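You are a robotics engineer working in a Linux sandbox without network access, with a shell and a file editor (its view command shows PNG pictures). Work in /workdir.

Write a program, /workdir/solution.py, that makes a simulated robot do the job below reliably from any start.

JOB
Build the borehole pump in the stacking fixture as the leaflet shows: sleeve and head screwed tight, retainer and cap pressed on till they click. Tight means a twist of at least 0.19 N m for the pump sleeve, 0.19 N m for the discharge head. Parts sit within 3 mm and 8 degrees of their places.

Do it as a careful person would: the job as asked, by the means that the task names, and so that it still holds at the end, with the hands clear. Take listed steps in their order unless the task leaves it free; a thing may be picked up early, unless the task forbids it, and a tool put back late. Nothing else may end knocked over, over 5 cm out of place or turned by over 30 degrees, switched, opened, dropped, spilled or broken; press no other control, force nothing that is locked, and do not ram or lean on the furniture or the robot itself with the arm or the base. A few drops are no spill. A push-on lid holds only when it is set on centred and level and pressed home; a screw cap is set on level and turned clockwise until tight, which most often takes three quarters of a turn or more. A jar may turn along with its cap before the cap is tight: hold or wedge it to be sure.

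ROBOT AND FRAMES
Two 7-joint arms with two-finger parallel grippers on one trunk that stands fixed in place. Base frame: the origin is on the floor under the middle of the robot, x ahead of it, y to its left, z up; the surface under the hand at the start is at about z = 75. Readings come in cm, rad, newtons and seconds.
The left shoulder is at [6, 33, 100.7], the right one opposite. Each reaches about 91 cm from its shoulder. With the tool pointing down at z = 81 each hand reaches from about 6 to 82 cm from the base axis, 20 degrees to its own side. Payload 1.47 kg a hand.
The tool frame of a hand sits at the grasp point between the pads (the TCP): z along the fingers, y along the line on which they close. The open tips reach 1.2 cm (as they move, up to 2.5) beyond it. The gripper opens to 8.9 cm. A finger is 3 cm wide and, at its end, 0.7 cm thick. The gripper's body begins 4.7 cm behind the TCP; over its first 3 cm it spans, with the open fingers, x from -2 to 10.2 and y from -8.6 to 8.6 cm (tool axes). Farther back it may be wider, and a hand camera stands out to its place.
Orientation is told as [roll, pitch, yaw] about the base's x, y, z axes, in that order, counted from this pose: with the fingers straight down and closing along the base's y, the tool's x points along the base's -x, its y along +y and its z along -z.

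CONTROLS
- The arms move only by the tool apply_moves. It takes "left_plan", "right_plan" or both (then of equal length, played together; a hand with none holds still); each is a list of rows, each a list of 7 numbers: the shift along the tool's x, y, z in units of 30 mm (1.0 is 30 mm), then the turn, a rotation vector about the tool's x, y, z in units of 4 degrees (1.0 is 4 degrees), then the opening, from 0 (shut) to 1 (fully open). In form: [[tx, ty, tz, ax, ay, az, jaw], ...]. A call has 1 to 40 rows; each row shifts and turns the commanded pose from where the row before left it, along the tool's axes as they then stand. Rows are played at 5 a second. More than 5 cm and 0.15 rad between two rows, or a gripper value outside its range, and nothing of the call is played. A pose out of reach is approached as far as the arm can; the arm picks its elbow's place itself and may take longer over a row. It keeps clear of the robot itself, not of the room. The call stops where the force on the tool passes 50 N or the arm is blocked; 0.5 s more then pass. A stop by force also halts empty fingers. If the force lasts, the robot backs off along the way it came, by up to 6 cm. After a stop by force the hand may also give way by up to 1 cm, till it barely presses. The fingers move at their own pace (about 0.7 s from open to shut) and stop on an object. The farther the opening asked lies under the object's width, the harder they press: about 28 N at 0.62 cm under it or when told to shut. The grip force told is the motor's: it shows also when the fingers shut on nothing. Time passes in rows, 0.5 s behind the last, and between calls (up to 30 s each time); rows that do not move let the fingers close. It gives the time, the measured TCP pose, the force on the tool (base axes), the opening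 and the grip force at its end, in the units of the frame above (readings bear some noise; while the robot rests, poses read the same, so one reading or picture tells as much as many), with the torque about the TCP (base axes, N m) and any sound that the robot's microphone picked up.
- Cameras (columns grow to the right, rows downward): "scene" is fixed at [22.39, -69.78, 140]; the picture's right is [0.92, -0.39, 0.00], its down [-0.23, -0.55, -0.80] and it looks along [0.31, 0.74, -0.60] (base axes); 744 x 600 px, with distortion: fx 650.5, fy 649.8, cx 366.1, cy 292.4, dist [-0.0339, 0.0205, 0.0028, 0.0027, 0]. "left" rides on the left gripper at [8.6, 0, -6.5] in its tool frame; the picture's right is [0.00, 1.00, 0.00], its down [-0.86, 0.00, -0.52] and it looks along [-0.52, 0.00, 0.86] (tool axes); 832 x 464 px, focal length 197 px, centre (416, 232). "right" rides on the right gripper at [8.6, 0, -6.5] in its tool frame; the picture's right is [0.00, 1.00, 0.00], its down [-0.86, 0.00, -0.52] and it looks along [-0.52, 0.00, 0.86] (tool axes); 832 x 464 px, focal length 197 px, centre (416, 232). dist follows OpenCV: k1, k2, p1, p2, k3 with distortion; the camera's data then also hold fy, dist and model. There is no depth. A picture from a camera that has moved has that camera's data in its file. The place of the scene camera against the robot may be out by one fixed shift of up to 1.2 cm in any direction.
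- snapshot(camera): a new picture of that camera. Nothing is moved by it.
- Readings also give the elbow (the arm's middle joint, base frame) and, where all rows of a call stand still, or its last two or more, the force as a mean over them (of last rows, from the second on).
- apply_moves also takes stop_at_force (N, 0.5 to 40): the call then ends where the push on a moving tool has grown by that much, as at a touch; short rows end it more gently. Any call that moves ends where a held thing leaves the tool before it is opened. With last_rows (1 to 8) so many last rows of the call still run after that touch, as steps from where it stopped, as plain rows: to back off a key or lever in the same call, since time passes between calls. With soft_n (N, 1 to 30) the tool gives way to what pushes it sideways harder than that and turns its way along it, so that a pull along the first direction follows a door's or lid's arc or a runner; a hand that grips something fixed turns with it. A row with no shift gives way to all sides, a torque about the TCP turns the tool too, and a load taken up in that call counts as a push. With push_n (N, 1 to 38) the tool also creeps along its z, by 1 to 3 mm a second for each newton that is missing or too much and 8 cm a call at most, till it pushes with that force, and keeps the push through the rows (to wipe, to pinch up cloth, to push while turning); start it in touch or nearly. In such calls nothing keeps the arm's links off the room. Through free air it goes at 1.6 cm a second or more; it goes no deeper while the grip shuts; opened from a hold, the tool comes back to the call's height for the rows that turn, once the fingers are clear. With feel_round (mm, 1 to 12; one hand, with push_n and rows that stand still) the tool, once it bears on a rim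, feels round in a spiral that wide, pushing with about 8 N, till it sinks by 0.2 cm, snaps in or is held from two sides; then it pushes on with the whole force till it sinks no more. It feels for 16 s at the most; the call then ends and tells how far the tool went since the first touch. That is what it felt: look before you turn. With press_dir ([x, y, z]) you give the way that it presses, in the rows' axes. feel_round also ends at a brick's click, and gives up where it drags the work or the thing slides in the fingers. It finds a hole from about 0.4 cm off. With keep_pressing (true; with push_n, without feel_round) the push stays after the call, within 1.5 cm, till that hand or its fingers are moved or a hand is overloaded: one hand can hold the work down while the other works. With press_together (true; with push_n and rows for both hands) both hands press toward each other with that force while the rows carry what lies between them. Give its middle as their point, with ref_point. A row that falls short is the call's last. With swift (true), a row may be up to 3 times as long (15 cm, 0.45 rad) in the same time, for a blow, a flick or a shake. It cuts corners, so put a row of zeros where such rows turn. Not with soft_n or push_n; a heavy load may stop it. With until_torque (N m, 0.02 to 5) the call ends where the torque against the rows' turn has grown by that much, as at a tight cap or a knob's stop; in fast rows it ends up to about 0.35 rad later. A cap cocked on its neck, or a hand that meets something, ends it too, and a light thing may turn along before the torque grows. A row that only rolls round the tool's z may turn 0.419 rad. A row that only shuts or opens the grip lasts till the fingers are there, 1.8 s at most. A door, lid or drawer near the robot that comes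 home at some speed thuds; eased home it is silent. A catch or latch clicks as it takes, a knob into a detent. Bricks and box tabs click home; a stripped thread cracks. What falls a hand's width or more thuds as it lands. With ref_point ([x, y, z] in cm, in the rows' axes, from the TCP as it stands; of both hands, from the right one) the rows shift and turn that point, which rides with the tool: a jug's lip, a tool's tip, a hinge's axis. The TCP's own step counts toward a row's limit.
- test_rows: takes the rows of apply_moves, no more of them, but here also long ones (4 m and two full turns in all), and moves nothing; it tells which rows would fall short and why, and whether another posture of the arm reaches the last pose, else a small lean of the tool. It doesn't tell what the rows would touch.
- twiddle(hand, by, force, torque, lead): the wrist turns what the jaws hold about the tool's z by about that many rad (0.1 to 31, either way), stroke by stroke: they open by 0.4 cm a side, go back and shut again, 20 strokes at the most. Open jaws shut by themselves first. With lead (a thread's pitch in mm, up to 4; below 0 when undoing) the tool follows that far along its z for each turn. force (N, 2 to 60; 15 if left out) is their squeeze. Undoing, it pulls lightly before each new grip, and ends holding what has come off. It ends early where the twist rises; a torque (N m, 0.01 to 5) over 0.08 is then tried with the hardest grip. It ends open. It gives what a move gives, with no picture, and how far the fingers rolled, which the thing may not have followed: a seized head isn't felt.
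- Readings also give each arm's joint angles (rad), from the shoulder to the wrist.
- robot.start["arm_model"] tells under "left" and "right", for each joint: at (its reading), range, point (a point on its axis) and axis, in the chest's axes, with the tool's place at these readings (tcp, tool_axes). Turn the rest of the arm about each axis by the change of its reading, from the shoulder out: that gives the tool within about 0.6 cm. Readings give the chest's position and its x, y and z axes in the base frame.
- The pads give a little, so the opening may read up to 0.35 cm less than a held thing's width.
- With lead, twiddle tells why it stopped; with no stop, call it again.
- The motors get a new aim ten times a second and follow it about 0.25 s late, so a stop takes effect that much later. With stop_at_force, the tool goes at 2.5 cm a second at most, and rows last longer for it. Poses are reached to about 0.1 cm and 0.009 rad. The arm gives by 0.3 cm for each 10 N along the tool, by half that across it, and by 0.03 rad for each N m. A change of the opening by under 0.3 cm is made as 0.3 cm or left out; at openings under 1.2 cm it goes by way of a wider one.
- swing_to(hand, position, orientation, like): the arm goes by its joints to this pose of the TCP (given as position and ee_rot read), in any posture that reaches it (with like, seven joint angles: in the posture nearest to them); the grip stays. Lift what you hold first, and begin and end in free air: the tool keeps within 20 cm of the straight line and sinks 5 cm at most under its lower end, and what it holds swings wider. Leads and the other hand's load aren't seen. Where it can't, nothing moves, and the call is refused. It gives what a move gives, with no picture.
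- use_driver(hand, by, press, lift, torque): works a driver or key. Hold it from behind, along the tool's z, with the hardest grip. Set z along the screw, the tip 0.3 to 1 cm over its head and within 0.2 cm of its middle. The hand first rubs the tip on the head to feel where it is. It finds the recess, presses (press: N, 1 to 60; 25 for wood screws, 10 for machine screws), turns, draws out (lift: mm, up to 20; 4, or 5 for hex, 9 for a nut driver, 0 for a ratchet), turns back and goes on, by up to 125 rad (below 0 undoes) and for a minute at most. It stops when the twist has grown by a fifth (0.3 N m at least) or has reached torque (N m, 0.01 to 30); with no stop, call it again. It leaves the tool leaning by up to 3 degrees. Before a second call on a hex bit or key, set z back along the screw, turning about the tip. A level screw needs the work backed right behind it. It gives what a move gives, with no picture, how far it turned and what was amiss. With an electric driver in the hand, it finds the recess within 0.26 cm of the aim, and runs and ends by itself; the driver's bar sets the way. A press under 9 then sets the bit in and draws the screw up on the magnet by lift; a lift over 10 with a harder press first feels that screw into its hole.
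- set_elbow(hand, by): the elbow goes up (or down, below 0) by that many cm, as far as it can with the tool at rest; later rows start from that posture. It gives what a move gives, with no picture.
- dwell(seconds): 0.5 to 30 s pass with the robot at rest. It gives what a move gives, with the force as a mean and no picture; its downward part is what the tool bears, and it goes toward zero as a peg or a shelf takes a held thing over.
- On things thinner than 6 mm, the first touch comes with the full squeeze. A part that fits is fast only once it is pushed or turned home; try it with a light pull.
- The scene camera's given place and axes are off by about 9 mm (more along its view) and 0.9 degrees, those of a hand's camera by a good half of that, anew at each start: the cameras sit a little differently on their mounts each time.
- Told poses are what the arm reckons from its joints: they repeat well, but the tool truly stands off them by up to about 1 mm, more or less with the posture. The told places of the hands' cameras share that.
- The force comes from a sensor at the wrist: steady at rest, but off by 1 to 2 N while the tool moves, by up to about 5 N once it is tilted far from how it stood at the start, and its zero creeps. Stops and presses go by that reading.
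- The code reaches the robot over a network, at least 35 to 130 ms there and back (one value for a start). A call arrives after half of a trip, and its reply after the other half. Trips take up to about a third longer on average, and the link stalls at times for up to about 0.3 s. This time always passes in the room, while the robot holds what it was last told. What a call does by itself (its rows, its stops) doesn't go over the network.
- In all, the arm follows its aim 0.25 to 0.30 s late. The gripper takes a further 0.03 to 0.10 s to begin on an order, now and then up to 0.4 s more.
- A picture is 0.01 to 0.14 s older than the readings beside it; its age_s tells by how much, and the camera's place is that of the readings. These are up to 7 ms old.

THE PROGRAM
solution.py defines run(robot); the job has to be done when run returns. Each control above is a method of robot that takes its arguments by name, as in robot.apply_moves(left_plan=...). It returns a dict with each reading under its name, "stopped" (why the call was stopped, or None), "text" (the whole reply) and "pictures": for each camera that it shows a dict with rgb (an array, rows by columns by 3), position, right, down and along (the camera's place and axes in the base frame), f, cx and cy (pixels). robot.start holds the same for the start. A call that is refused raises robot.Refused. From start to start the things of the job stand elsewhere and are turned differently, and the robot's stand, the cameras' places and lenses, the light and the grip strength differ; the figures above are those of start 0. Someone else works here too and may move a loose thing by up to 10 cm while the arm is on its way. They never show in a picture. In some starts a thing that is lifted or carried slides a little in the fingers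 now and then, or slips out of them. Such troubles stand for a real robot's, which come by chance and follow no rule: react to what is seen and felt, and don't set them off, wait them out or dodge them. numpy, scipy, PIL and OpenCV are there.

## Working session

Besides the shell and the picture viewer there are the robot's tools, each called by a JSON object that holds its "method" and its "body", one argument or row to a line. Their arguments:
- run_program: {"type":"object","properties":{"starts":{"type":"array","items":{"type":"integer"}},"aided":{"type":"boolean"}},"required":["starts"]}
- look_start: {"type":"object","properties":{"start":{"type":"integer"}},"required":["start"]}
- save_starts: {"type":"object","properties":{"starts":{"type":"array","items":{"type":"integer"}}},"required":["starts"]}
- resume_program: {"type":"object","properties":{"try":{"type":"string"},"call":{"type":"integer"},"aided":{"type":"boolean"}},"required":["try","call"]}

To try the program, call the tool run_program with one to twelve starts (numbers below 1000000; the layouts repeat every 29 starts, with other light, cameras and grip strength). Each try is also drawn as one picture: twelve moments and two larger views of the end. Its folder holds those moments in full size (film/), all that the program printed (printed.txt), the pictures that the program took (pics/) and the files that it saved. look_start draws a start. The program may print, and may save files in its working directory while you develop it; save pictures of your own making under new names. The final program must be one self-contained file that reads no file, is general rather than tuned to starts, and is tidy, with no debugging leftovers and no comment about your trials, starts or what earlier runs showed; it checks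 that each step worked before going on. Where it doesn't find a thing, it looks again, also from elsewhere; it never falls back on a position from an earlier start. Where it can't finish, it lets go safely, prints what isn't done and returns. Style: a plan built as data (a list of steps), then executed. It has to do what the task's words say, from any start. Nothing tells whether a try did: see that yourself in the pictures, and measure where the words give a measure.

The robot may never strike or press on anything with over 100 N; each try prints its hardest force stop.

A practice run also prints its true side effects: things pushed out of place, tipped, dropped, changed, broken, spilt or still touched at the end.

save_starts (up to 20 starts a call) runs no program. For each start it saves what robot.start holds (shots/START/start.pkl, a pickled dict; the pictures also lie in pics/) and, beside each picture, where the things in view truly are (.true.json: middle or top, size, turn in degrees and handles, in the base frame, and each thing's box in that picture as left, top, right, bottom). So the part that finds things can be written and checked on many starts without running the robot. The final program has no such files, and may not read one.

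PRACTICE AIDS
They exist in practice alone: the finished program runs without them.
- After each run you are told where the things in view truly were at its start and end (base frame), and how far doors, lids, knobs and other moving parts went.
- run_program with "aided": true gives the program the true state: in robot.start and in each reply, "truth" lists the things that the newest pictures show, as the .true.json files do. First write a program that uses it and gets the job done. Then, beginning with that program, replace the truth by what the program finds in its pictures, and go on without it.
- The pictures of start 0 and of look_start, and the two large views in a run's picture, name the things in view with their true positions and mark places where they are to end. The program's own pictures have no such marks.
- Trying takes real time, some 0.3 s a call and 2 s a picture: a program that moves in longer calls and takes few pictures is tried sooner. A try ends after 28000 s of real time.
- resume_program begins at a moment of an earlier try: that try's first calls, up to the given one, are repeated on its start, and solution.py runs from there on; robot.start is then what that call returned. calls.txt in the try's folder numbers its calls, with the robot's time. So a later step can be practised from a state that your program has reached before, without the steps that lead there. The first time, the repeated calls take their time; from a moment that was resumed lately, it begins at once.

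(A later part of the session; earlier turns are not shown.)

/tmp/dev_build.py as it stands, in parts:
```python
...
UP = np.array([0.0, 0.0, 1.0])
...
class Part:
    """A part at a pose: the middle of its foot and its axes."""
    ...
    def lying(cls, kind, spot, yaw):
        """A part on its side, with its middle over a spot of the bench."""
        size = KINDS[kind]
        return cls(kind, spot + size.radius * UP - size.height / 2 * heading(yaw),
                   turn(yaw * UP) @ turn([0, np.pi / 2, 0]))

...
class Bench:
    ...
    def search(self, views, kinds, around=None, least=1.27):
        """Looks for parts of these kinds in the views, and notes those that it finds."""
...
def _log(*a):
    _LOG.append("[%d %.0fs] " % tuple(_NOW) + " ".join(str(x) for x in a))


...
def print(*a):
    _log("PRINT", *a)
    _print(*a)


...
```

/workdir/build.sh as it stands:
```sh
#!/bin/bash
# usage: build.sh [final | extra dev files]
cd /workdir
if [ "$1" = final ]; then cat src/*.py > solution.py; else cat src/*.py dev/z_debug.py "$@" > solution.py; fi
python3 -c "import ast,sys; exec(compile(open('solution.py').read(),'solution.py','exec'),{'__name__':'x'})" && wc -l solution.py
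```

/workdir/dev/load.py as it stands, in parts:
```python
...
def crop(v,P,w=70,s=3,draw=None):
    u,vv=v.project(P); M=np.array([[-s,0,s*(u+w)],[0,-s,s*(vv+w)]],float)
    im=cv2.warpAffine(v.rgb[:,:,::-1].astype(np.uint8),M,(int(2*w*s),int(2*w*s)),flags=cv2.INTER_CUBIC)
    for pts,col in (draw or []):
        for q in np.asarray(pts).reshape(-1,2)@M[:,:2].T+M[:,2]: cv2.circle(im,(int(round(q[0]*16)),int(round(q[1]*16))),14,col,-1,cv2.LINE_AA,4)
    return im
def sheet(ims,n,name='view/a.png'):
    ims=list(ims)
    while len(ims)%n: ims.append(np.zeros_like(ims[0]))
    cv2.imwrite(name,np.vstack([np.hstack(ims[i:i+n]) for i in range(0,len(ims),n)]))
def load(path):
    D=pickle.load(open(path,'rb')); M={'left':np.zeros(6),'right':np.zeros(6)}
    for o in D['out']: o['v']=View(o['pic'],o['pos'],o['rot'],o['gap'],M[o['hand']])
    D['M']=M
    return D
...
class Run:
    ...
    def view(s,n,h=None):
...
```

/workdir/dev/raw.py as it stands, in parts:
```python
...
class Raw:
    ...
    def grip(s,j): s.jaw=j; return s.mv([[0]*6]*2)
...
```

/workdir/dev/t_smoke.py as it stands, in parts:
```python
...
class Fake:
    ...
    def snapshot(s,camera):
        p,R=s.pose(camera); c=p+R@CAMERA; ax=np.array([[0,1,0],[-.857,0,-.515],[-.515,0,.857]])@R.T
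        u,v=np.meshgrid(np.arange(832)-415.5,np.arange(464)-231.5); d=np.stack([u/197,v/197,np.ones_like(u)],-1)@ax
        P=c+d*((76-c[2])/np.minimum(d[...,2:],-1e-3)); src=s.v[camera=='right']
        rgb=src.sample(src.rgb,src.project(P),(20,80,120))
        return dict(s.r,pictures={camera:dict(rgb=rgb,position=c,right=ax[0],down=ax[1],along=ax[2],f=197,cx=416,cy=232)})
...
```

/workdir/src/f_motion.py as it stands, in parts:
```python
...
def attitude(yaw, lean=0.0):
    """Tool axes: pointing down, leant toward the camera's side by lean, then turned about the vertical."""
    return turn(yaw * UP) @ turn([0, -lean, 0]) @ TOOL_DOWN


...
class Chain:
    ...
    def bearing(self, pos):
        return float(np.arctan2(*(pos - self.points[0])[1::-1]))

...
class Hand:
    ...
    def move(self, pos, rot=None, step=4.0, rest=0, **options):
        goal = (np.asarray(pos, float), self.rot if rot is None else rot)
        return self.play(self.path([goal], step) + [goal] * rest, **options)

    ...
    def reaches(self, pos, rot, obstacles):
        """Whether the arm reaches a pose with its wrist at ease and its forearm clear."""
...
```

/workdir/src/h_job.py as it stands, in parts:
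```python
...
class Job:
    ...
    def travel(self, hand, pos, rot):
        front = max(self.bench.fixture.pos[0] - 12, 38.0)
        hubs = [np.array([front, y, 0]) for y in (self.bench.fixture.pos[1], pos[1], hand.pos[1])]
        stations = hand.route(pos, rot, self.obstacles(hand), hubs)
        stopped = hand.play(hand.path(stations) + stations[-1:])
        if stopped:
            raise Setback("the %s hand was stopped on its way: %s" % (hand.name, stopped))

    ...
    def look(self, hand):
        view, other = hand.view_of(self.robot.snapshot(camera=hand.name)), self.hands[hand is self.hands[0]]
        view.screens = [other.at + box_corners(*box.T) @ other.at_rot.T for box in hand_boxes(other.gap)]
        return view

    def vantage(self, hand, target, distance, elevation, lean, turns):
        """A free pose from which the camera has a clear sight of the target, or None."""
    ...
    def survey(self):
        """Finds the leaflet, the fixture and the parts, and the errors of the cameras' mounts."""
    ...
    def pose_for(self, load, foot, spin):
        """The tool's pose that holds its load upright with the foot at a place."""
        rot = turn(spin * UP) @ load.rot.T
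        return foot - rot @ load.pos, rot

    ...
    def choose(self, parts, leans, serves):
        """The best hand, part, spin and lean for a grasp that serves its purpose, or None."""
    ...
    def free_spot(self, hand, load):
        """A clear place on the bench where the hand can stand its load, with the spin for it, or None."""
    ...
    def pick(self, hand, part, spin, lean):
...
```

```bash
cd /workdir && cat dev/fake.py dev/t_plan.py dev/t_search.py; cat dev/plan_out.txt | cut -c1-220 | head -40
```

```text
# kinematic stand-in for the robot: checks planning code without the simulator
exec(open('/workdir/dev/load.py').read())
FIX=pickle.load(open('/workdir/dev/fix.pkl','rb'))
def truth(s):
    T={}
    for f in glob.glob(f'/workdir/shots/{s}/pics/*.true.json'):
        for t in json.load(open(f))['things']: T[(t['name'],tuple(t['centre']))]=t
    return list(T.values())
def parts_of(things,s=0):
    out=[]
    for t in things:
        k=t['name'].split()[-1]; c=np.array(t['centre'][:2]+[75.])
        if k not in KINDS or k in('block','fixture'): continue
        out.append(Part.lying(k,c,np.radians(t['yaw']+90*(s%29 in(6,7,21)))) if k=='sleeve' else Part(k,c+0.6*UP*(k=='shaft')))
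    return out
class R0:
    Refused=Exception
    def __init__(s,start): s.start=start
def job_of(s):
    st=pickle.load(open(f'/workdir/shots/{s}/start.pkl','rb')); j=Job(R0(st)); F,foot,yaw=FIX[s]
    j.bench=Bench(Leaflet(foot,yaw),Part('fixture',F))
    for p in parts_of(truth(s),s): j.bench.add(p)
    for h in j.hands:
        j.axis[h]=F
        pos=np.array([max(32.0,F[0]-16),h.chain.side*52.0,103]); h.pos=h.at=pos; h.rot=h.at_rot=attitude(h.chain.bearing(pos)+np.pi)
    return j
exec(open('/workdir/dev/fake.py').read())
def play(self,poses,**o):
    assert len(poses)
    for p,r in poses[::3]:
        if self.chain.solve(p,r,0.02) is None: BAD.append(p.round(0).tolist()); break
    ROWS[0]+=len(poses)
    if poses: self.pos,self.rot=poses[-1]; self.at,self.at_rot=poses[-1]
Hand.play=play; Hand.raise_elbow=lambda s:None
def grip(self,o): self.opening=o; self.gap=o if o>0 else self.want
Hand.grip=grip
Job.look=lambda s,h:None; Job.confirm=lambda *a:None; Job.check_load=lambda *a:None
Job.sight_target=lambda s,h,st,v:s.axis[h]+st.entry*UP
foot_angle=lambda *a:(0.3,2); bore_angle=lambda *a:0.2
fit=lambda b,*a,**k:(b,1)
Job.screw=Job.click=Job.rest
_pick=Job.pick
def pick(s,h,p,spin,lean):
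    h.want=KINDS[p.kind].width; MSG.append(f'{p.kind[:3]}{h.name[0].upper()}'+(f'{np.degrees(lean):.0f}' if lean else '')); _pick(s,h,p,spin,lean)
Job.pick=pick
_van=Job.vantage
def van(*a):
    o=_van(*a)
    if o is None: MSG.append('(novantage)')
    return o
Job.vantage=van
_low=Job.lower
Job.lower=lambda s,h,st,f=6:_low(s,h,st[:-1]+[(st[-1][0]+0.5*UP,0.12)],f)
for s in (map(int,sys.argv[1:]) if len(sys.argv)>1 else range(29)):
    j=job_of(s); j.active=j.hands[0]; MSG=[]; BAD=[]; ROWS=[0]; t0=time.time()
    n=len(j.bench.loose)
    for k in j.missing(): MSG.append('no-'+k); 
    plan=list(PLAN)
    try:
        for st in PLAN:
            if not [p for p in j.bench.loose if p.kind==st.kind]:
                j.bench.built.append(Part(st.kind,j.bench.fixture.pos+st.seat*UP)); continue
            j.build(st)
        j.park(j.active)
    except (Trouble,Setback) as e: MSG.append('!!! '+str(e))
    print(s,' '.join(MSG),BAD[:2] or '',ROWS[0],'%.0fs'%(time.time()-t0),flush=True)
exec(open('/workdir/dev/fake.py').read())
import collections
S=collections.defaultdict(list)
_c=Bench.candidates
def cand(self,f,kind,n):
    out=_c(self,f,kind,n)
    for m,p in out:
        e=min([np.linalg.norm((q.middle-p.middle)[:2]) for q in T if q.kind==kind] or [99])
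        if ROUND.get(kind,0)==0: S[kind,e<1.5].append(m)
        if e>1.5 and m>0.95: MSG.append(f'false {kind} {p.middle[:2].round(0)} {m:.2f}')
    ROUND[kind]=1
    return out
Bench.candidates=cand
for path in sys.argv[1:]:
    A=Run(path); st=A.R[0][2]; n=int(path.split('start')[1]); t0=time.time(); MSG=[]; ROUND={}
    M={'left':np.zeros(6),'right':np.zeros(6)}; A.M=M
    first=[int(l[1:].split()[0]) for l in A.log if 'search 16' in l][0]
    starts=[A.view(0,h) for h in ('left','right')]; vs=[A.view(i) for i in A.shots() if i<=first]
    lf,q=find_leaflet(starts); F=Finder(starts,(30,-25),(80,35),[lf.corners()]).find('fixture')[0][0]
    F=np.mean([calibrate(M[h],Part('fixture',F),[v for v in starts+vs if v.hand==h])[0].pos for h in M],0)
    T=parts_of(truth(n%29),n); b=Bench(lf,Part('fixture',F)); b.search(vs,[s.kind for s in PLAN])
    for q in T:
        e=min([np.linalg.norm((q.middle-p.middle)[:2]) for p in b.loose if p.kind==q.kind] or [99])
        if e>0.7: MSG.append(f'MISS {q.kind} {q.middle[:2].round(0)} {e:.1f}')
    print(path,len(vs),'%.0fs'%(time.time()-t0),MSG)
for k in KINDS:
    if S[k,True]: print(k,'true',np.percentile(S[k,True],[0,50,100]).round(2),'false max',np.round(max(S[k,False] or [0]),2))
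0 houL shaL impL-30 difL-30 impL-30 difR-30 impL difR-15 impR difR beaL sleR-90 sleR heaR popR retR capR  1526 45s
1 sleL-90 houL shaL impL-30 difL-30 impL-30 difR-30 impL difR impR difR beaL sleL heaR popR-15 retL capL  1547 15s
2 sleR45 houL shaL impL-30 difR-30 impL-30 difL-30 impR difR impR difR beaR sleR heaR popR-30 retR capR  1497 17s
3 houR shaL impL-30 difL-30 impL-30 difR-30 impR difR impR difR beaL sleR45 sleR heaR popR-15 retL capR-30 capR  1647 43s
4 sleR45 houR-15 shaL impL-30 difR-30 impL-30 difR-30 impL difR-15 impL !!! the diffuser cannot be taken hold of  1057 66s
5 sleL45 houL shaL impL-30 difR-30 impL-30 difR-30 impL difL impL difR beaL sleL heaR heaL popL retR-15 retL capR capL  1793 38s
6 sleR-74 houR shaL impL-30 difL-30 impL-30 difR-30 impL difR impL difL beaL sleR heaR popR retR capR  1537 33s
7 sleR-90 houR shaL impL-30 difR-30 impL-30 difL-30 impL difR impL difL beaL-15 sleR heaR popR-15 retR capL  1604 12s
8 houL shaL impL-30 difL-30 impL-30 difR-30 impL difR impR difR beaL-15 sleR45 sleR heaR popR retR capL  1530 11s
9 houL shaL impL-30 difL-30 impL-30 difR-30 impL difL impR difL beaL !!! the sleeve cannot be taken hold of  1060 33s
10 houL-15 shaL impL-30 difL-30 impL-30 difR-30 impR difR impL-30 difR-15 beaL sleR45 sleR heaR popR retR capR  1551 13s
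11 houR shaL impL-30 difR-30 impL-30 difR-30 impL difR impR difR beaL sleL45 sleL heaL popR retR capL  1581 10s
12 sleR45 houL shaL impL-30 difL-30 impL-30 difR-30 impL difR impR-43 difR beaL sleR heaR popR retR capR  1524 14s
13 houL shaL impL-30 difR-30 impL-30 difR-30 impL difR impL difR beaL sleR45 sleR heaR popR-15 retR capR !!! there is no free way for the right hand  1484 13s
14 houL shaL impL-30 difL-30 impL-30 difR-30 impR difR impR difR beaL sleR74 sleR heaR popR retR capR  1479 10s
15 sleL45 houL shaL impL-30 difL-30 impL-30 difR-30 impR difL impL-43 difL beaR sleL heaR-15 heaR popL retR capR  1697 17s
16 sleR45 houR shaL impL-30 difR-30 impR-30 difR-30 impL difR impL difL beaL-15 sleL heaR-15 heaR popR retR capR  1590 14s
17 sleL-74 houL shaL impL-30 difL-30 impL-30 difR-30 impR difR impL difR beaL-15 sleL heaL popR-15 retR retL capL  1594 29s
18 houL shaL impL-30 difL-30 impL-30 difR-30 impL difR impR difR-15 beaL sleR45 sleR heaR popR retR capR  1515 10s
19 houL shaL impL-30 difL-30 impL-30 difR-30 impR difR impL difR beaL sleR45 !!! there is no free way for the right hand  1048 11s
20 sleL-90 houL-15 shaL impL-30 difR-30 impL-30 difR-30 impL difR impL-15 difL beaL sleL heaR popL retL capL  1601 31s
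21 sleR45 houR shaL impL-30 difL-30 impL-30 difR-30 impL difR impR difR beaL-15 sleR heaR popR retR capL  1567 11s
22 houL shaL impL-30 difL-30 impL-30 difR-30 impL-15 difR impR difR beaL sleR45 sleR heaR popR retR capL  1541 11s
23 sleR60 houL shaL impL-30 difL-30 impL-30 difR-30 impL difR impL difR-15 beaL sleR heaR popR retR capR  1552 11s
24 houL shaL impL-30 difL-30 impL-30 difR-30 impL difR impL difR beaL sleR-90 sleR heaR popR retR capR  1557 10s
25 houR shaL impL-30 difL-30 impL-30 difL-30 impL-15 difR impR difR-30 beaL sleR45 sleL heaR popR retR capR  1593 12s
26 houL shaL impL-30 difL-30 impL-30 difR-30 impR difR impR difR beaL sleL45 sleL heaR popR retR capR  1460 10s
27 houL shaL impL-30 difL-30 impL-30 difL-30 impL difL impR-30 difR-15 beaL sleR60 sleR sleR !!! the sleeve cannot be taken hold of  1227 24s
28 houL shaL impL-30 difR-30 impL-30 difR-30 impL difR impR difR-15 beaL sleR45 sleR heaR popR retR capL  1589 11s
```

```bash
cd /workdir
cat > dev/x_drop.py <<'E'

def _run(robot):
    job = Job(robot); job.survey()
    rng = np.random.default_rng(int(job.bench.fixture.pos.sum() * 1000))
    natural = int(job.bench.leaflet.foot[1] * 100) % 3 == 0
    kinds = ["cap", "retainer", "bearing", "diffuser", "impeller", "poppet", "head", "housing", "shaft", "diffuser", "impeller"]
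    done = []
    for kind in kinds:
        try:
            parts = [p for p in job.bench.parts(kind) if p not in done]
            choice = job.choose(parts, (0.0, -0.26), lambda hand, load: job.free_spot(hand, load) is not None) if parts else None
            if not choice: continue
            job.pick(*choice); hand = choice[0]
            spot, spin = job.free_spot(hand, hand.load)
            height = rng.uniform(8, 20)
            pos, rot = job.pose_for(hand.load, spot + (height + 4 * (not natural)) * UP, spin)
            if not natural:
                for lean in (rng.uniform(1.0, 1.9), 1.2, 0.9, 0.6):
                    r = attitude(job.hands[hand is job.hands[1]].chain.bearing(pos) + np.pi + 0.0, -lean)
                    if hand.reaches(pos, r, job.bench.fixed): rot = r; break
            job.travel(hand, pos + [-4, 0, 0], rot)
            hand.load = None; hand.opening = hand.gap + 2
            hand.move(pos + [4, 0, 0], step=3, rest=6)
            job.travel(hand, spot + [-8, 0, 30], attitude(hand.chain.bearing(spot) + np.pi, -0.2))
            truth = [t for t in robot.snapshot(camera=hand.name)["truth"] if t["name"].endswith(kind)]
            known = [p.pos[:2] for p in job.bench.parts(kind)]
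            truth = [t for t in truth if all(np.linalg.norm(k - t["centre"][:2]) > 1.5 for k in known)]
            if not truth:
                _log("DROP", kind, natural, "h %.0f" % height, "gone"); continue
            t = truth[0]; c = np.array(t["centre"])
            _log("DROP", kind, natural, "h %.0f" % height, "tilt", t.get("tilt"), "went %.1f" % np.linalg.norm((c - spot)[:2]), t["centre"], t["foot_top_z"])
            if c[2] < 74: continue
            part = Part(kind, np.r_[c[:2], 75]) if kind != "shaft" else Part.lying(kind, np.r_[c[:2], 75], np.radians(t["yaw"]))
            job.bench.loose.append(part); done.append(part)
            for twist in (2.3, 4.0):
                pose = job.vantage(hand, c, 17, 0.95, 0.0, twist + np.radians([0, 20, -20, 40, -40]))
                if pose:
                    job.travel(hand, *pose); job.look(hand); _log("CLOSE", kind, t["centre"])
        except (Setback, Trouble) as e:
            _log("skip", kind, e); job.active.load = None; job.active.grip(8)
E
./build.sh dev/x_drop.py
```

```text
1704 solution.py
```

{"method": "run_program", "body": {
  "starts": [1,3,8,11,14,22,26,27],
  "aided": true
}}

```text
start 1: the program ran to its end; ended at 368 s after 199 calls; force stops 0; side effects: none; picture: runs/016_start1/film.png
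truly, at the start (base frame, cm): intake housing middle [42.6, 30.3, 77.8], turned 177.0 degrees; pump shaft middle [55.9, 34.3, 82.5], turned -83.0 degrees; stage impeller middle [34.1, 30.2, 76.2], turned -68.0 degrees; stage diffuser middle [39.8, 21.4, 76.2], turned -22.0 degrees; stage impeller middle [34.6, 52.3, 76.2], turned -45.0 degrees; stage diffuser middle [52.9, 3.7, 76.2], turned 91.0 degrees; stage impeller middle [36.3, 14.1, 76.2], turned 22.0 degrees; stage diffuser middle [62.0, 0.0, 76.2], turned 60.0 degrees; stage impeller middle [56.3, 59.6, 76.2], turned -35.0 degrees; stage diffuser middle [54.6, -9.6, 76.2], turned 172.0 degrees; top bearing middle [40.6, 40.7, 75.8], turned 166.0 degrees; valve poppet middle [44.6, -10.4, 76.8], turned 50.0 degrees; pump sleeve middle [60.9, 22.8, 77.7], turned -43.0 degrees; discharge head middle [66.5, -17.1, 77.5], turned -48.0 degrees; valve retainer middle [35.2, -9.0, 75.9], turned 124.0 degrees; outlet cap middle [38.2, -25.0, 75.6], turned -163.0 degrees
truly, at the end (base frame, cm): intake housing middle [38.8, 29.0, 77.8], turned 115.0 degrees; pump shaft middle [39.8, 56.1, 76.9], turned -151.0 degrees; stage impeller middle [33.9, 30.3, 76.2], turned -68.0 degrees; stage diffuser middle [38.1, 43.5, 76.2], turned -23.0 degrees; stage impeller middle [34.6, 52.3, 76.2], turned -45.0 degrees; stage diffuser middle [52.9, 3.7, 76.2], turned 91.0 degrees; stage impeller middle [48.4, -10.9, 76.2], turned -25.0 degrees; stage diffuser middle [67.1, 1.3, 76.2], turned 26.0 degrees; stage impeller middle [42.0, 39.1, 76.2], turned -66.0 degrees; stage diffuser middle [58.8, -6.5, 76.2], turned 54.0 degrees; top bearing middle [53.3, 47.3, 75.8], turned -2.0 degrees; valve poppet middle [39.2, -10.7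, 76.8], turned 49.0 degrees; pump sleeve middle [60.9, 22.8, 77.7], turned -43.0 degrees; discharge head middle [61.5, 3.7, 77.7], turned -176.0 degrees; valve retainer middle [44.2, -23.0, 75.9], turned 93.0 degrees; outlet cap middle [36.1, 1.0, 75.6], turned -131.0 degrees

start 3: the program ran to its end; ended at 388 s after 175 calls; force stops 0; side effects: none; picture: runs/016_start3/film.png
truly, at the start (base frame, cm): intake housing middle [21.3, 14.6, 77.8], turned 107.0 degrees; pump shaft middle [43.7, 19.8, 82.5], turned -122.0 degrees; stage impeller middle [37.4, 40.8, 76.2], turned -70.0 degrees; stage diffuser middle [47.7, -21.8, 76.2], turned 172.0 degrees; stage impeller middle [34.3, 26.0, 76.2], turned -104.0 degrees; stage diffuser middle [28.7, -3.8, 76.2], turned 175.0 degrees; stage impeller middle [51.9, 2.5, 76.2], turned -112.0 degrees; stage diffuser middle [39.1, -12.3, 76.2], turned -81.0 degrees; stage impeller middle [33.2, 7.7, 76.2], turned 175.0 degrees; stage diffuser middle [35.2, -23.5, 76.2], turned 148.0 degrees; top bearing middle [32.6, 16.9, 75.8], turned -49.0 degrees; valve poppet middle [32.3, -37.2, 76.8], turned 0.0 degrees; pump sleeve middle [43.9, -39.2, 77.7], turned 58.0 degrees; discharge head middle [58.6, -33.3, 77.5], turned -7.0 degrees; valve retainer middle [25.6, -11.4, 75.9], turned 179.0 degrees; outlet cap middle [26.8, -43.9, 75.6], turned 117.0 degrees
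truly, at the end (base frame, cm): intake housing middle [26.8, -13.8, 77.8], turned 81.0 degrees; pump shaft middle [35.4, 25.4, 75.7], turned 45.0 degrees; stage impeller middle [33.6, 44.1, 76.2], turned -53.0 degrees; stage diffuser middle [44.7, -21.4, 76.2], turned 173.0 degrees; stage impeller middle [36.3, 28.1, 76.2], turned -98.0 degrees; stage diffuser middle [18.6, 0.3, 76.1], turned -120.0 degrees; stage impeller middle [51.9, 2.5, 76.2], turned -112.0 degrees; stage diffuser middle [39.1, -12.3, 76.2], turned -81.0 degrees; stage impeller middle [24.3, 5.7, 76.2], turned 175.0 degrees; stage diffuser middle [35.2, -23.5, 76.2], turned 148.0 degrees; top bearing middle [28.1, 18.0, 75.8], turned -46.0 degrees; valve poppet middle [18.9, -16.5, 75.9], turned 105.0 degrees; pump sleeve middle [43.9, -39.2, 77.7], turned 58.0 degrees; discharge head middle [22.8, -7.3, 77.5], turned 104.0 degrees; valve retainer middle [45.3, 33.9, 75.9], turned -142.0 degrees; outlet cap middle [26.8, -43.9, 75.6], turned 117.0 degrees

start 8: the program ran to its end; ended at 376 s after 200 calls; force stops 0; side effects: none; picture: runs/016_start8/film.png
truly, at the start (base frame, cm): intake housing middle [41.0, 48.2, 77.8], turned 103.0 degrees; pump shaft middle [55.2, 32.6, 82.5], turned -59.0 degrees; stage impeller middle [54.2, 45.6, 76.2], turned -75.0 degrees; stage diffuser middle [54.2, 24.1, 76.2], turned -98.0 degrees; stage impeller middle [65.0, 35.6, 76.2], turned 67.0 degrees; stage diffuser middle [57.9, -28.0, 76.2], turned -93.0 degrees; stage impeller middle [34.0, 28.8, 76.2], turned 66.0 degrees; stage diffuser middle [33.2, -10.7, 76.2], turned 133.0 degrees; stage impeller middle [42.9, 35.5, 76.2], turned 59.0 degrees; stage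 diffuser middle [54.4, -2.2, 76.2], turned 42.0 degrees; top bearing middle [34.6, 40.5, 75.8], turned 87.0 degrees; valve poppet middle [42.9, -34.8, 76.8], turned -95.0 degrees; pump sleeve middle [46.7, -15.2, 77.7], turned 164.0 degrees; discharge head middle [36.9, 10.8, 77.5], turned -166.0 degrees; valve retainer middle [61.4, -11.2, 75.9], turned 29.0 degrees; outlet cap middle [62.4, 19.5, 75.6], turned 32.0 degrees
truly, at the end (base frame, cm): intake housing middle [35.6, 48.1, 77.8], turned 108.0 degrees; pump shaft middle [31.6, 15.9, 75.7], turned -143.0 degrees; stage impeller middle [51.7, 49.0, 76.2], turned -76.0 degrees; stage diffuser middle [54.5, 24.1, 76.2], turned -96.0 degrees; stage impeller middle [43.0, 30.1, 76.2], turned 73.0 degrees; stage diffuser middle [52.3, -30.0, 76.2], turned -94.0 degrees; stage impeller middle [34.0, 28.8, 76.2], turned 66.0 degrees; stage diffuser middle [46.1, -3.5, 76.2], turned 118.0 degrees; stage impeller middle [42.9, 35.5, 76.2], turned 59.0 degrees; stage diffuser middle [59.7, -0.5, 76.2], turned 54.0 degrees; top bearing middle [37.4, 25.6, 75.8], turned 104.0 degrees; valve poppet middle [31.8, -26.2, 76.1], turned -135.0 degrees; pump sleeve middle [46.7, -15.2, 77.7], turned 164.0 degrees; discharge head middle [52.7, -1.9, 77.5], turned 81.0 degrees; valve retainer middle [36.0, -2.0, 75.9], turned 50.0 degrees; outlet cap middle [49.7, 23.5, 75.6], turned 173.0 degrees

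start 11: the program ran to its end; ended at 438 s after 206 calls; force stops 0; side effects: none; picture: runs/016_start11/film.png
truly, at the start (base frame, cm): intake housing middle [47.3, -10.2, 77.8], turned -179.0 degrees; pump shaft middle [51.5, 14.2, 82.5], turned -100.0 degrees; stage impeller middle [28.1, 19.5, 76.2], turned 7.0 degrees; stage diffuser middle [43.4, -29.7, 76.2], turned -14.0 degrees; stage impeller middle [70.5, 29.9, 76.2], turned 3.0 degrees; stage diffuser middle [29.1, -6.8, 76.2], turned -87.0 degrees; stage impeller middle [46.7, 33.3, 76.2], turned 59.0 degrees; stage diffuser middle [53.3, -18.5, 76.2], turned 34.0 degrees; stage impeller middle [40.2, 25.5, 76.2], turned 7.0 degrees; stage diffuser middle [42.0, -39.1, 76.2], turned 171.0 degrees; top bearing middle [47.4, 24.3, 75.8], turned -161.0 degrees; valve poppet middle [58.7, -26.3, 76.8], turned -100.0 degrees; pump sleeve middle [33.9, -17.3, 77.7], turned 27.0 degrees; discharge head middle [57.1, 5.8, 77.5], turned 83.0 degrees; valve retainer middle [52.4, -39.2, 75.9], turned 57.0 degrees; outlet cap middle [30.7, -30.5, 75.6], turned -40.0 degrees
truly, at the end (base frame, cm): intake housing middle [49.2, -28.1, 77.8], turned 126.0 degrees; pump shaft middle [38.6, 42.9, 75.7], turned -117.0 degrees; stage impeller middle [28.1, 19.5, 76.2], turned 7.0 degrees; stage diffuser middle [43.4, -29.7, 76.2], turned -14.0 degrees; stage impeller middle [70.5, 29.9, 76.2], turned 3.0 degrees; stage diffuser middle [27.8, -1.0, 76.2], turned -84.0 degrees; stage impeller middle [49.3, 30.4, 76.2], turned 59.0 degrees; stage diffuser middle [47.0, -15.9, 76.2], turned 39.0 degrees; stage impeller middle [32.9, 27.7, 76.2], turned 9.0 degrees; stage diffuser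 middle [42.0, -39.1, 76.2], turned 171.0 degrees; top bearing middle [33.5, 41.7, 75.8], turned -131.0 degrees; valve poppet middle [47.3, -38.0, 76.1], turned -41.0 degrees; pump sleeve middle [33.9, -17.3, 77.7], turned 27.0 degrees; discharge head middle [37.8, 51.6, 77.5], turned -63.0 degrees; valve retainer middle [39.8, -22.1, 75.9], turned 47.0 degrees; outlet cap middle [36.1, 13.9, 75.6], turned 2.0 degrees

start 14: the program ran to its end; ended at 369 s after 190 calls; force stops 0; side effects: none; picture: runs/016_start14/film.png
truly, at the start (base frame, cm): intake housing middle [56.4, 42.6, 77.8], turned 22.0 degrees; pump shaft middle [47.7, 20.8, 82.5], turned -65.0 degrees; stage impeller middle [34.8, 27.4, 76.2], turned 152.0 degrees; stage diffuser middle [32.2, 2.5, 76.2], turned 51.0 degrees; stage impeller middle [41.6, 42.7, 76.2], turned 21.0 degrees; stage diffuser middle [47.4, -33.6, 76.2], turned 102.0 degrees; stage impeller middle [49.9, 51.3, 76.2], turned -157.0 degrees; stage diffuser middle [35.9, -8.6, 76.2], turned -89.0 degrees; stage impeller middle [33.8, 12.0, 76.2], turned -171.0 degrees; stage diffuser middle [41.2, 9.4, 76.2], turned -122.0 degrees; top bearing middle [52.1, 31.4, 75.8], turned 39.0 degrees; valve poppet middle [46.1, -2.9, 76.8], turned -71.0 degrees; pump sleeve middle [56.8, -13.4, 77.7], turned 91.0 degrees; discharge head middle [56.5, -3.3, 77.5], turned -172.0 degrees; valve retainer middle [49.8, -16.7, 75.9], turned 43.0 degrees; outlet cap middle [61.6, -29.5, 75.6], turned 153.0 degrees
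truly, at the end (base frame, cm): intake housing middle [32.0, 44.1, 77.8], turned 38.0 degrees; pump shaft middle [50.0, 41.5, 75.7], turned -86.0 degrees; stage impeller middle [34.8, 27.4, 76.2], turned 152.0 degrees; stage diffuser middle [32.2, 2.5, 76.2], turned 51.0 degrees; stage impeller middle [37.2, 36.2, 76.2], turned 19.0 degrees; stage diffuser middle [47.8, -29.3, 76.2], turned 96.0 degrees; stage impeller middle [49.9, 51.3, 76.2], turned -157.0 degrees; stage diffuser middle [35.9, -8.6, 76.2], turned -89.0 degrees; stage impeller middle [40.3, -3.8, 76.2], turned -178.0 degrees; stage diffuser middle [55.1, 30.9, 76.2], turned -93.0 degrees; top bearing middle [44.4, 33.4, 75.8], turned 36.0 degrees; valve poppet middle [43.7, -19.6, 76.8], turned -84.0 degrees; pump sleeve middle [57.5, -13.6, 77.7], turned 0.0 degrees; discharge head middle [58.5, -4.2, 77.5], turned 54.0 degrees; valve retainer middle [50.5, -10.6, 75.9], turned 165.0 degrees; outlet cap middle [34.8, -22.0, 75.6], turned 165.0 degrees

start 22: the program ran to its end; ended at 392 s after 195 calls; force stops 0; side effects: none; picture: runs/016_start22/film.png
truly, at the start (base frame, cm): intake housing middle [61.7, 33.2, 77.8], turned 63.0 degrees; pump shaft middle [42.7, 21.7, 82.5], turned -108.0 degrees; stage impeller middle [27.3, 31.1, 76.2], turned -70.0 degrees; stage diffuser middle [51.3, -11.2, 76.2], turned 89.0 degrees; stage impeller middle [33.3, 9.3, 76.2], turned 142.0 degrees; stage diffuser middle [37.0, -3.5, 76.2], turned -169.0 degrees; stage impeller middle [35.1, 32.9, 76.2], turned 75.0 degrees; stage diffuser middle [42.2, -13.9, 76.2], turned -99.0 degrees; stage impeller middle [25.1, -0.6, 76.2], turned -31.0 degrees; stage diffuser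 middle [56.0, -27.6, 76.2], turned -15.0 degrees; top bearing middle [47.7, 12.2, 75.8], turned 71.0 degrees; valve poppet middle [65.4, -30.5, 76.8], turned -5.0 degrees; pump sleeve middle [61.7, -39.1, 77.7], turned -152.0 degrees; discharge head middle [38.9, -31.0, 77.5], turned -1.0 degrees; valve retainer middle [39.9, -38.1, 75.9], turned 78.0 degrees; outlet cap middle [28.8, -22.1, 75.6], turned 18.0 degrees
truly, at the end (base frame, cm): intake housing middle [33.0, 12.0, 77.8], turned 27.0 degrees; pump shaft middle [27.1, 22.1, 81.9], turned -105.0 degrees; stage impeller middle [27.3, 31.1, 76.2], turned -70.0 degrees; stage diffuser middle [51.3, -11.2, 76.2], turned 89.0 degrees; stage impeller middle [27.1, 12.6, 76.2], turned 157.0 degrees; stage diffuser middle [36.6, 44.3, 76.2], turned -111.0 degrees; stage impeller middle [35.1, 32.9, 76.2], turned 75.0 degrees; stage diffuser middle [44.9, -10.8, 76.2], turned -29.0 degrees; stage impeller middle [33.9, -17.9, 76.2], turned -56.0 degrees; stage diffuser middle [56.0, -27.6, 76.2], turned -15.0 degrees; top bearing middle [49.1, 14.0, 75.8], turned 103.0 degrees; valve poppet middle [43.5, -24.2, 76.1], turned 122.0 degrees; pump sleeve middle [61.7, -39.1, 77.7], turned -152.0 degrees; discharge head middle [35.0, -35.6, 77.5], turned -4.0 degrees; valve retainer middle [26.8, -16.0, 75.9], turned -140.0 degrees; outlet cap middle [53.2, 38.3, 75.6], turned 76.0 degrees

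start 26: the program ran to its end; ended at 325 s after 178 calls; force stops 0; side effects: none; picture: runs/016_start26/film.png
truly, at the start (base frame, cm): intake housing middle [58.3, 40.0, 77.8], turned -68.0 degrees; pump shaft middle [68.4, 11.8, 82.5], turned -65.0 degrees; stage impeller middle [43.0, -1.9, 76.2], turned -103.0 degrees; stage diffuser middle [37.0, 18.5, 76.2], turned -173.0 degrees; stage impeller middle [44.9, 36.7, 76.2], turned 93.0 degrees; stage diffuser middle [63.9, -40.2, 76.2], turned 171.0 degrees; stage impeller middle [68.1, -3.7, 76.2], turned -158.0 degrees; stage diffuser middle [43.1, -45.6, 76.2], turned -95.0 degrees; stage impeller middle [59.4, 20.2, 76.2], turned 104.0 degrees; stage diffuser middle [43.9, -28.6, 76.2], turned 83.0 degrees; top bearing middle [48.7, 8.2, 75.8], turned 166.0 degrees; valve poppet middle [42.1, -9.6, 76.8], turned -164.0 degrees; pump sleeve middle [42.1, -19.2, 77.7], turned 0.0 degrees; discharge head middle [55.5, -20.9, 77.5], turned -115.0 degrees; valve retainer middle [56.4, -13.1, 75.9], turned 140.0 degrees; outlet cap middle [63.7, -22.6, 75.6], turned -23.0 degrees
truly, at the end (base frame, cm):

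start 27: the program ran to its end; ended at 360 s after 187 calls; force stops 0; side effects: none; picture: runs/016_start27/film.png
truly, at the start (base frame, cm): intake housing middle [72.5, 38.0, 77.8], turned 87.0 degrees; pump shaft middle [70.6, 27.5, 82.5], turned -87.0 degrees; stage impeller middle [61.6, 21.1, 76.2], turned 40.0 degrees; stage diffuser middle [52.1, -7.9, 76.2], turned -179.0 degrees; stage impeller middle [59.9, 31.8, 76.2], turned 138.0 degrees; stage diffuser middle [46.7, 9.5, 76.2], turned -106.0 degrees; stage impeller middle [48.0, 18.5, 76.2], turned -98.0 degrees; stage diffuser middle [50.7, 30.0, 76.2], turned 70.0 degrees; stage impeller middle [54.5, 8.9, 76.2], turned -114.0 degrees; stage diffuser middle [45.1, -0.1, 76.2], turned -138.0 degrees; top bearing middle [71.2, 51.8, 75.8], turned 127.0 degrees; valve poppet middle [54.0, -0.3, 76.8], turned -32.0 degrees; pump sleeve middle [68.4, -11.2, 77.7], turned 121.0 degrees; discharge head middle [64.7, -30.2, 77.5], turned 180.0 degrees; valve retainer middle [73.7, -23.6, 75.9], turned 2.0 degrees; outlet cap middle [47.2, -14.9, 75.6], turned -154.0 degrees
truly, at the end (base frame, cm): intake housing middle [72.6, 37.4, 77.8], turned 86.0 degrees; pump shaft middle [62.7, 42.0, 81.9], turned -167.0 degrees; stage impeller middle [55.5, 24.2, 76.2], turned 38.0 degrees; stage diffuser middle [52.1, -7.9, 76.2], turned -179.0 degrees; stage impeller middle [53.1, 32.6, 76.2], turned 128.0 degrees; stage diffuser middle [60.6, 34.0, 76.2], turned -77.0 degrees; stage impeller middle [48.0, 18.5, 76.2], turned -98.0 degrees; stage diffuser middle [42.0, 32.0, 76.2], turned 66.0 degrees; stage impeller middle [54.5, 8.9, 76.2], turned -114.0 degrees; stage diffuser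 middle [45.1, -0.1, 76.2], turned -138.0 degrees; top bearing middle [51.3, 44.1, 75.8], turned 125.0 degrees; valve poppet middle [56.1, -14.9, 76.8], turned -9.0 degrees; pump sleeve middle [68.4, -11.2, 77.7], turned 121.0 degrees; discharge head middle [61.0, -27.0, 77.5], turned -169.0 degrees; valve retainer middle [42.3, -26.8, 75.9], turned 0.0 degrees; outlet cap middle [53.4, -18.6, 75.6], turned -172.0 degrees
```

```bash
cd /workdir && grep -h "DROP" runs/016_start*/log.txt | python3 -c "
import sys,re,collections
D=collections.defaultdict(list)
for l in sys.stdin:
    m=re.search(r'DROP (\w+) (\w+) h (\d+) (?:tilt (\S+) went (\S+))?',l)
    D[m[1],m[2]].append('%s:%s/%s'%(m[3],m[4],m[5] and round(float(m[5]))))
for k in sorted(D,key=lambda k:(k[1],k[0])): print(k,' '.join(D[k]))
"; grep -h "skip\|Error" runs/016_start*/log.txt | cut -c1-120
```

```text
('bearing', 'False') 19:180/8 12:0/4 11:0/4 16:0/2 8:0/4
('cap', 'False') 13:0/4 11:0/3 17:180/6 18:180/6
('diffuser', 'False') 9:0/4 18:0/19 17:0/1 11:0/2 17:0/4 20:180/8 15:162/8 16:None/None 17:0/4 16:0/2
('head', 'False') 19:110/18 20:0/14 10:0/4 13:110/19 19:180/8
('housing', 'False') 17:90/5 17:0/4 9:0/4 10:None/None 13:0/2
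('impeller', 'False') 9:0/4 16:0/4 9:0/41 9:0/4 17:0/3 18:131/3 19:None/None 16:0/4 19:0/3
('poppet', 'False') 17:0/3 15:0/2 14:107/4 15:107/15 10:108/6
('retainer', 'False') 11:0/4 17:180/6 19:0/4 16:0/3 14:0/4
('shaft', 'False') 11:81/7 12:92/8 13:0/4 14:None/None 14:93/6
('bearing', 'True') 19:0/3 8:0/3 15:0/4
('cap', 'True') 14:0/3 18:0/3
('diffuser', 'True') 15:0/3 16:0/4 15:0/4 15:0/1 15:0/4 19:0/4
('head', 'True') 13:180/12 15:0/7
('housing', 'True') 9:0/4 12:0/3
('impeller', 'True') 17:0/4 16:0/4 14:0/3 10:0/2 14:0/2 12:0/24
('poppet', 'True') 10:107/6 18:0/4 16:111/7
('retainer', 'True') 14:0/3 15:180/5 15:0/3
('shaft', 'True') 8:0/4 17:0/3 10:0/4
[96 205s] skip impeller the impeller has been moved
[35 92s] skip cap the cap has been moved
[127 253s] skip head the head slipped out of the fingers
[138 278s] skip housing the housing slipped out of the fingers
```

```bash
cd /workdir && cat > dev/drops.py <<'E'
exec(open('/workdir/dev/load.py').read())
def drops(run='016'):
    out=[]
    for d in sorted(glob.glob('/workdir/runs/%s_start*'%run)):
        r=Run(d.split('/')[-1])
        for l in r.log:
            m=re.match(r'\[(\d+) .*DROP (\w+) .* tilt (\S+) went \S+ (\[.*?\])',l)
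            if m: out.append(dict(run=r,n=int(m[1]),kind=m[2],tilt=float(m[3]),centre=np.array(eval(m[4])),close=[]))
            m=re.match(r'\[(\d+) .*CLOSE',l)
            if m: out[-1]['close'].append(int(m[1]))
    return out
E
cat > /tmp/a.py <<'E'
exec(open('dev/drops.py').read())
ims=[]
for d in sorted(drops(),key=lambda d:d['kind']):
    if d['tilt']>20 and d['close'] and d['kind']!='shaft':
        v=d['run'].view(d['close'][0]); ims.append(crop(v,d['centre'],45,3.4)); print(d['kind'],d['tilt'],len(d['close']),end='; ')
sheet(ims,6)
E
python3 /tmp/a.py
```

```text
bearing 180.0 2; cap 180.0 2; cap 180.0 2; diffuser 180.0 2; diffuser 162.0 2; head 110.0 2; head 180.0 2; head 110.0 2; head 180.0 2; housing 90.0 2; impeller 131.0 2; poppet 107.0 2; poppet 107.0 2; poppet 107.0 2; retainer 180.0 2; retainer 180.0 2; 
```

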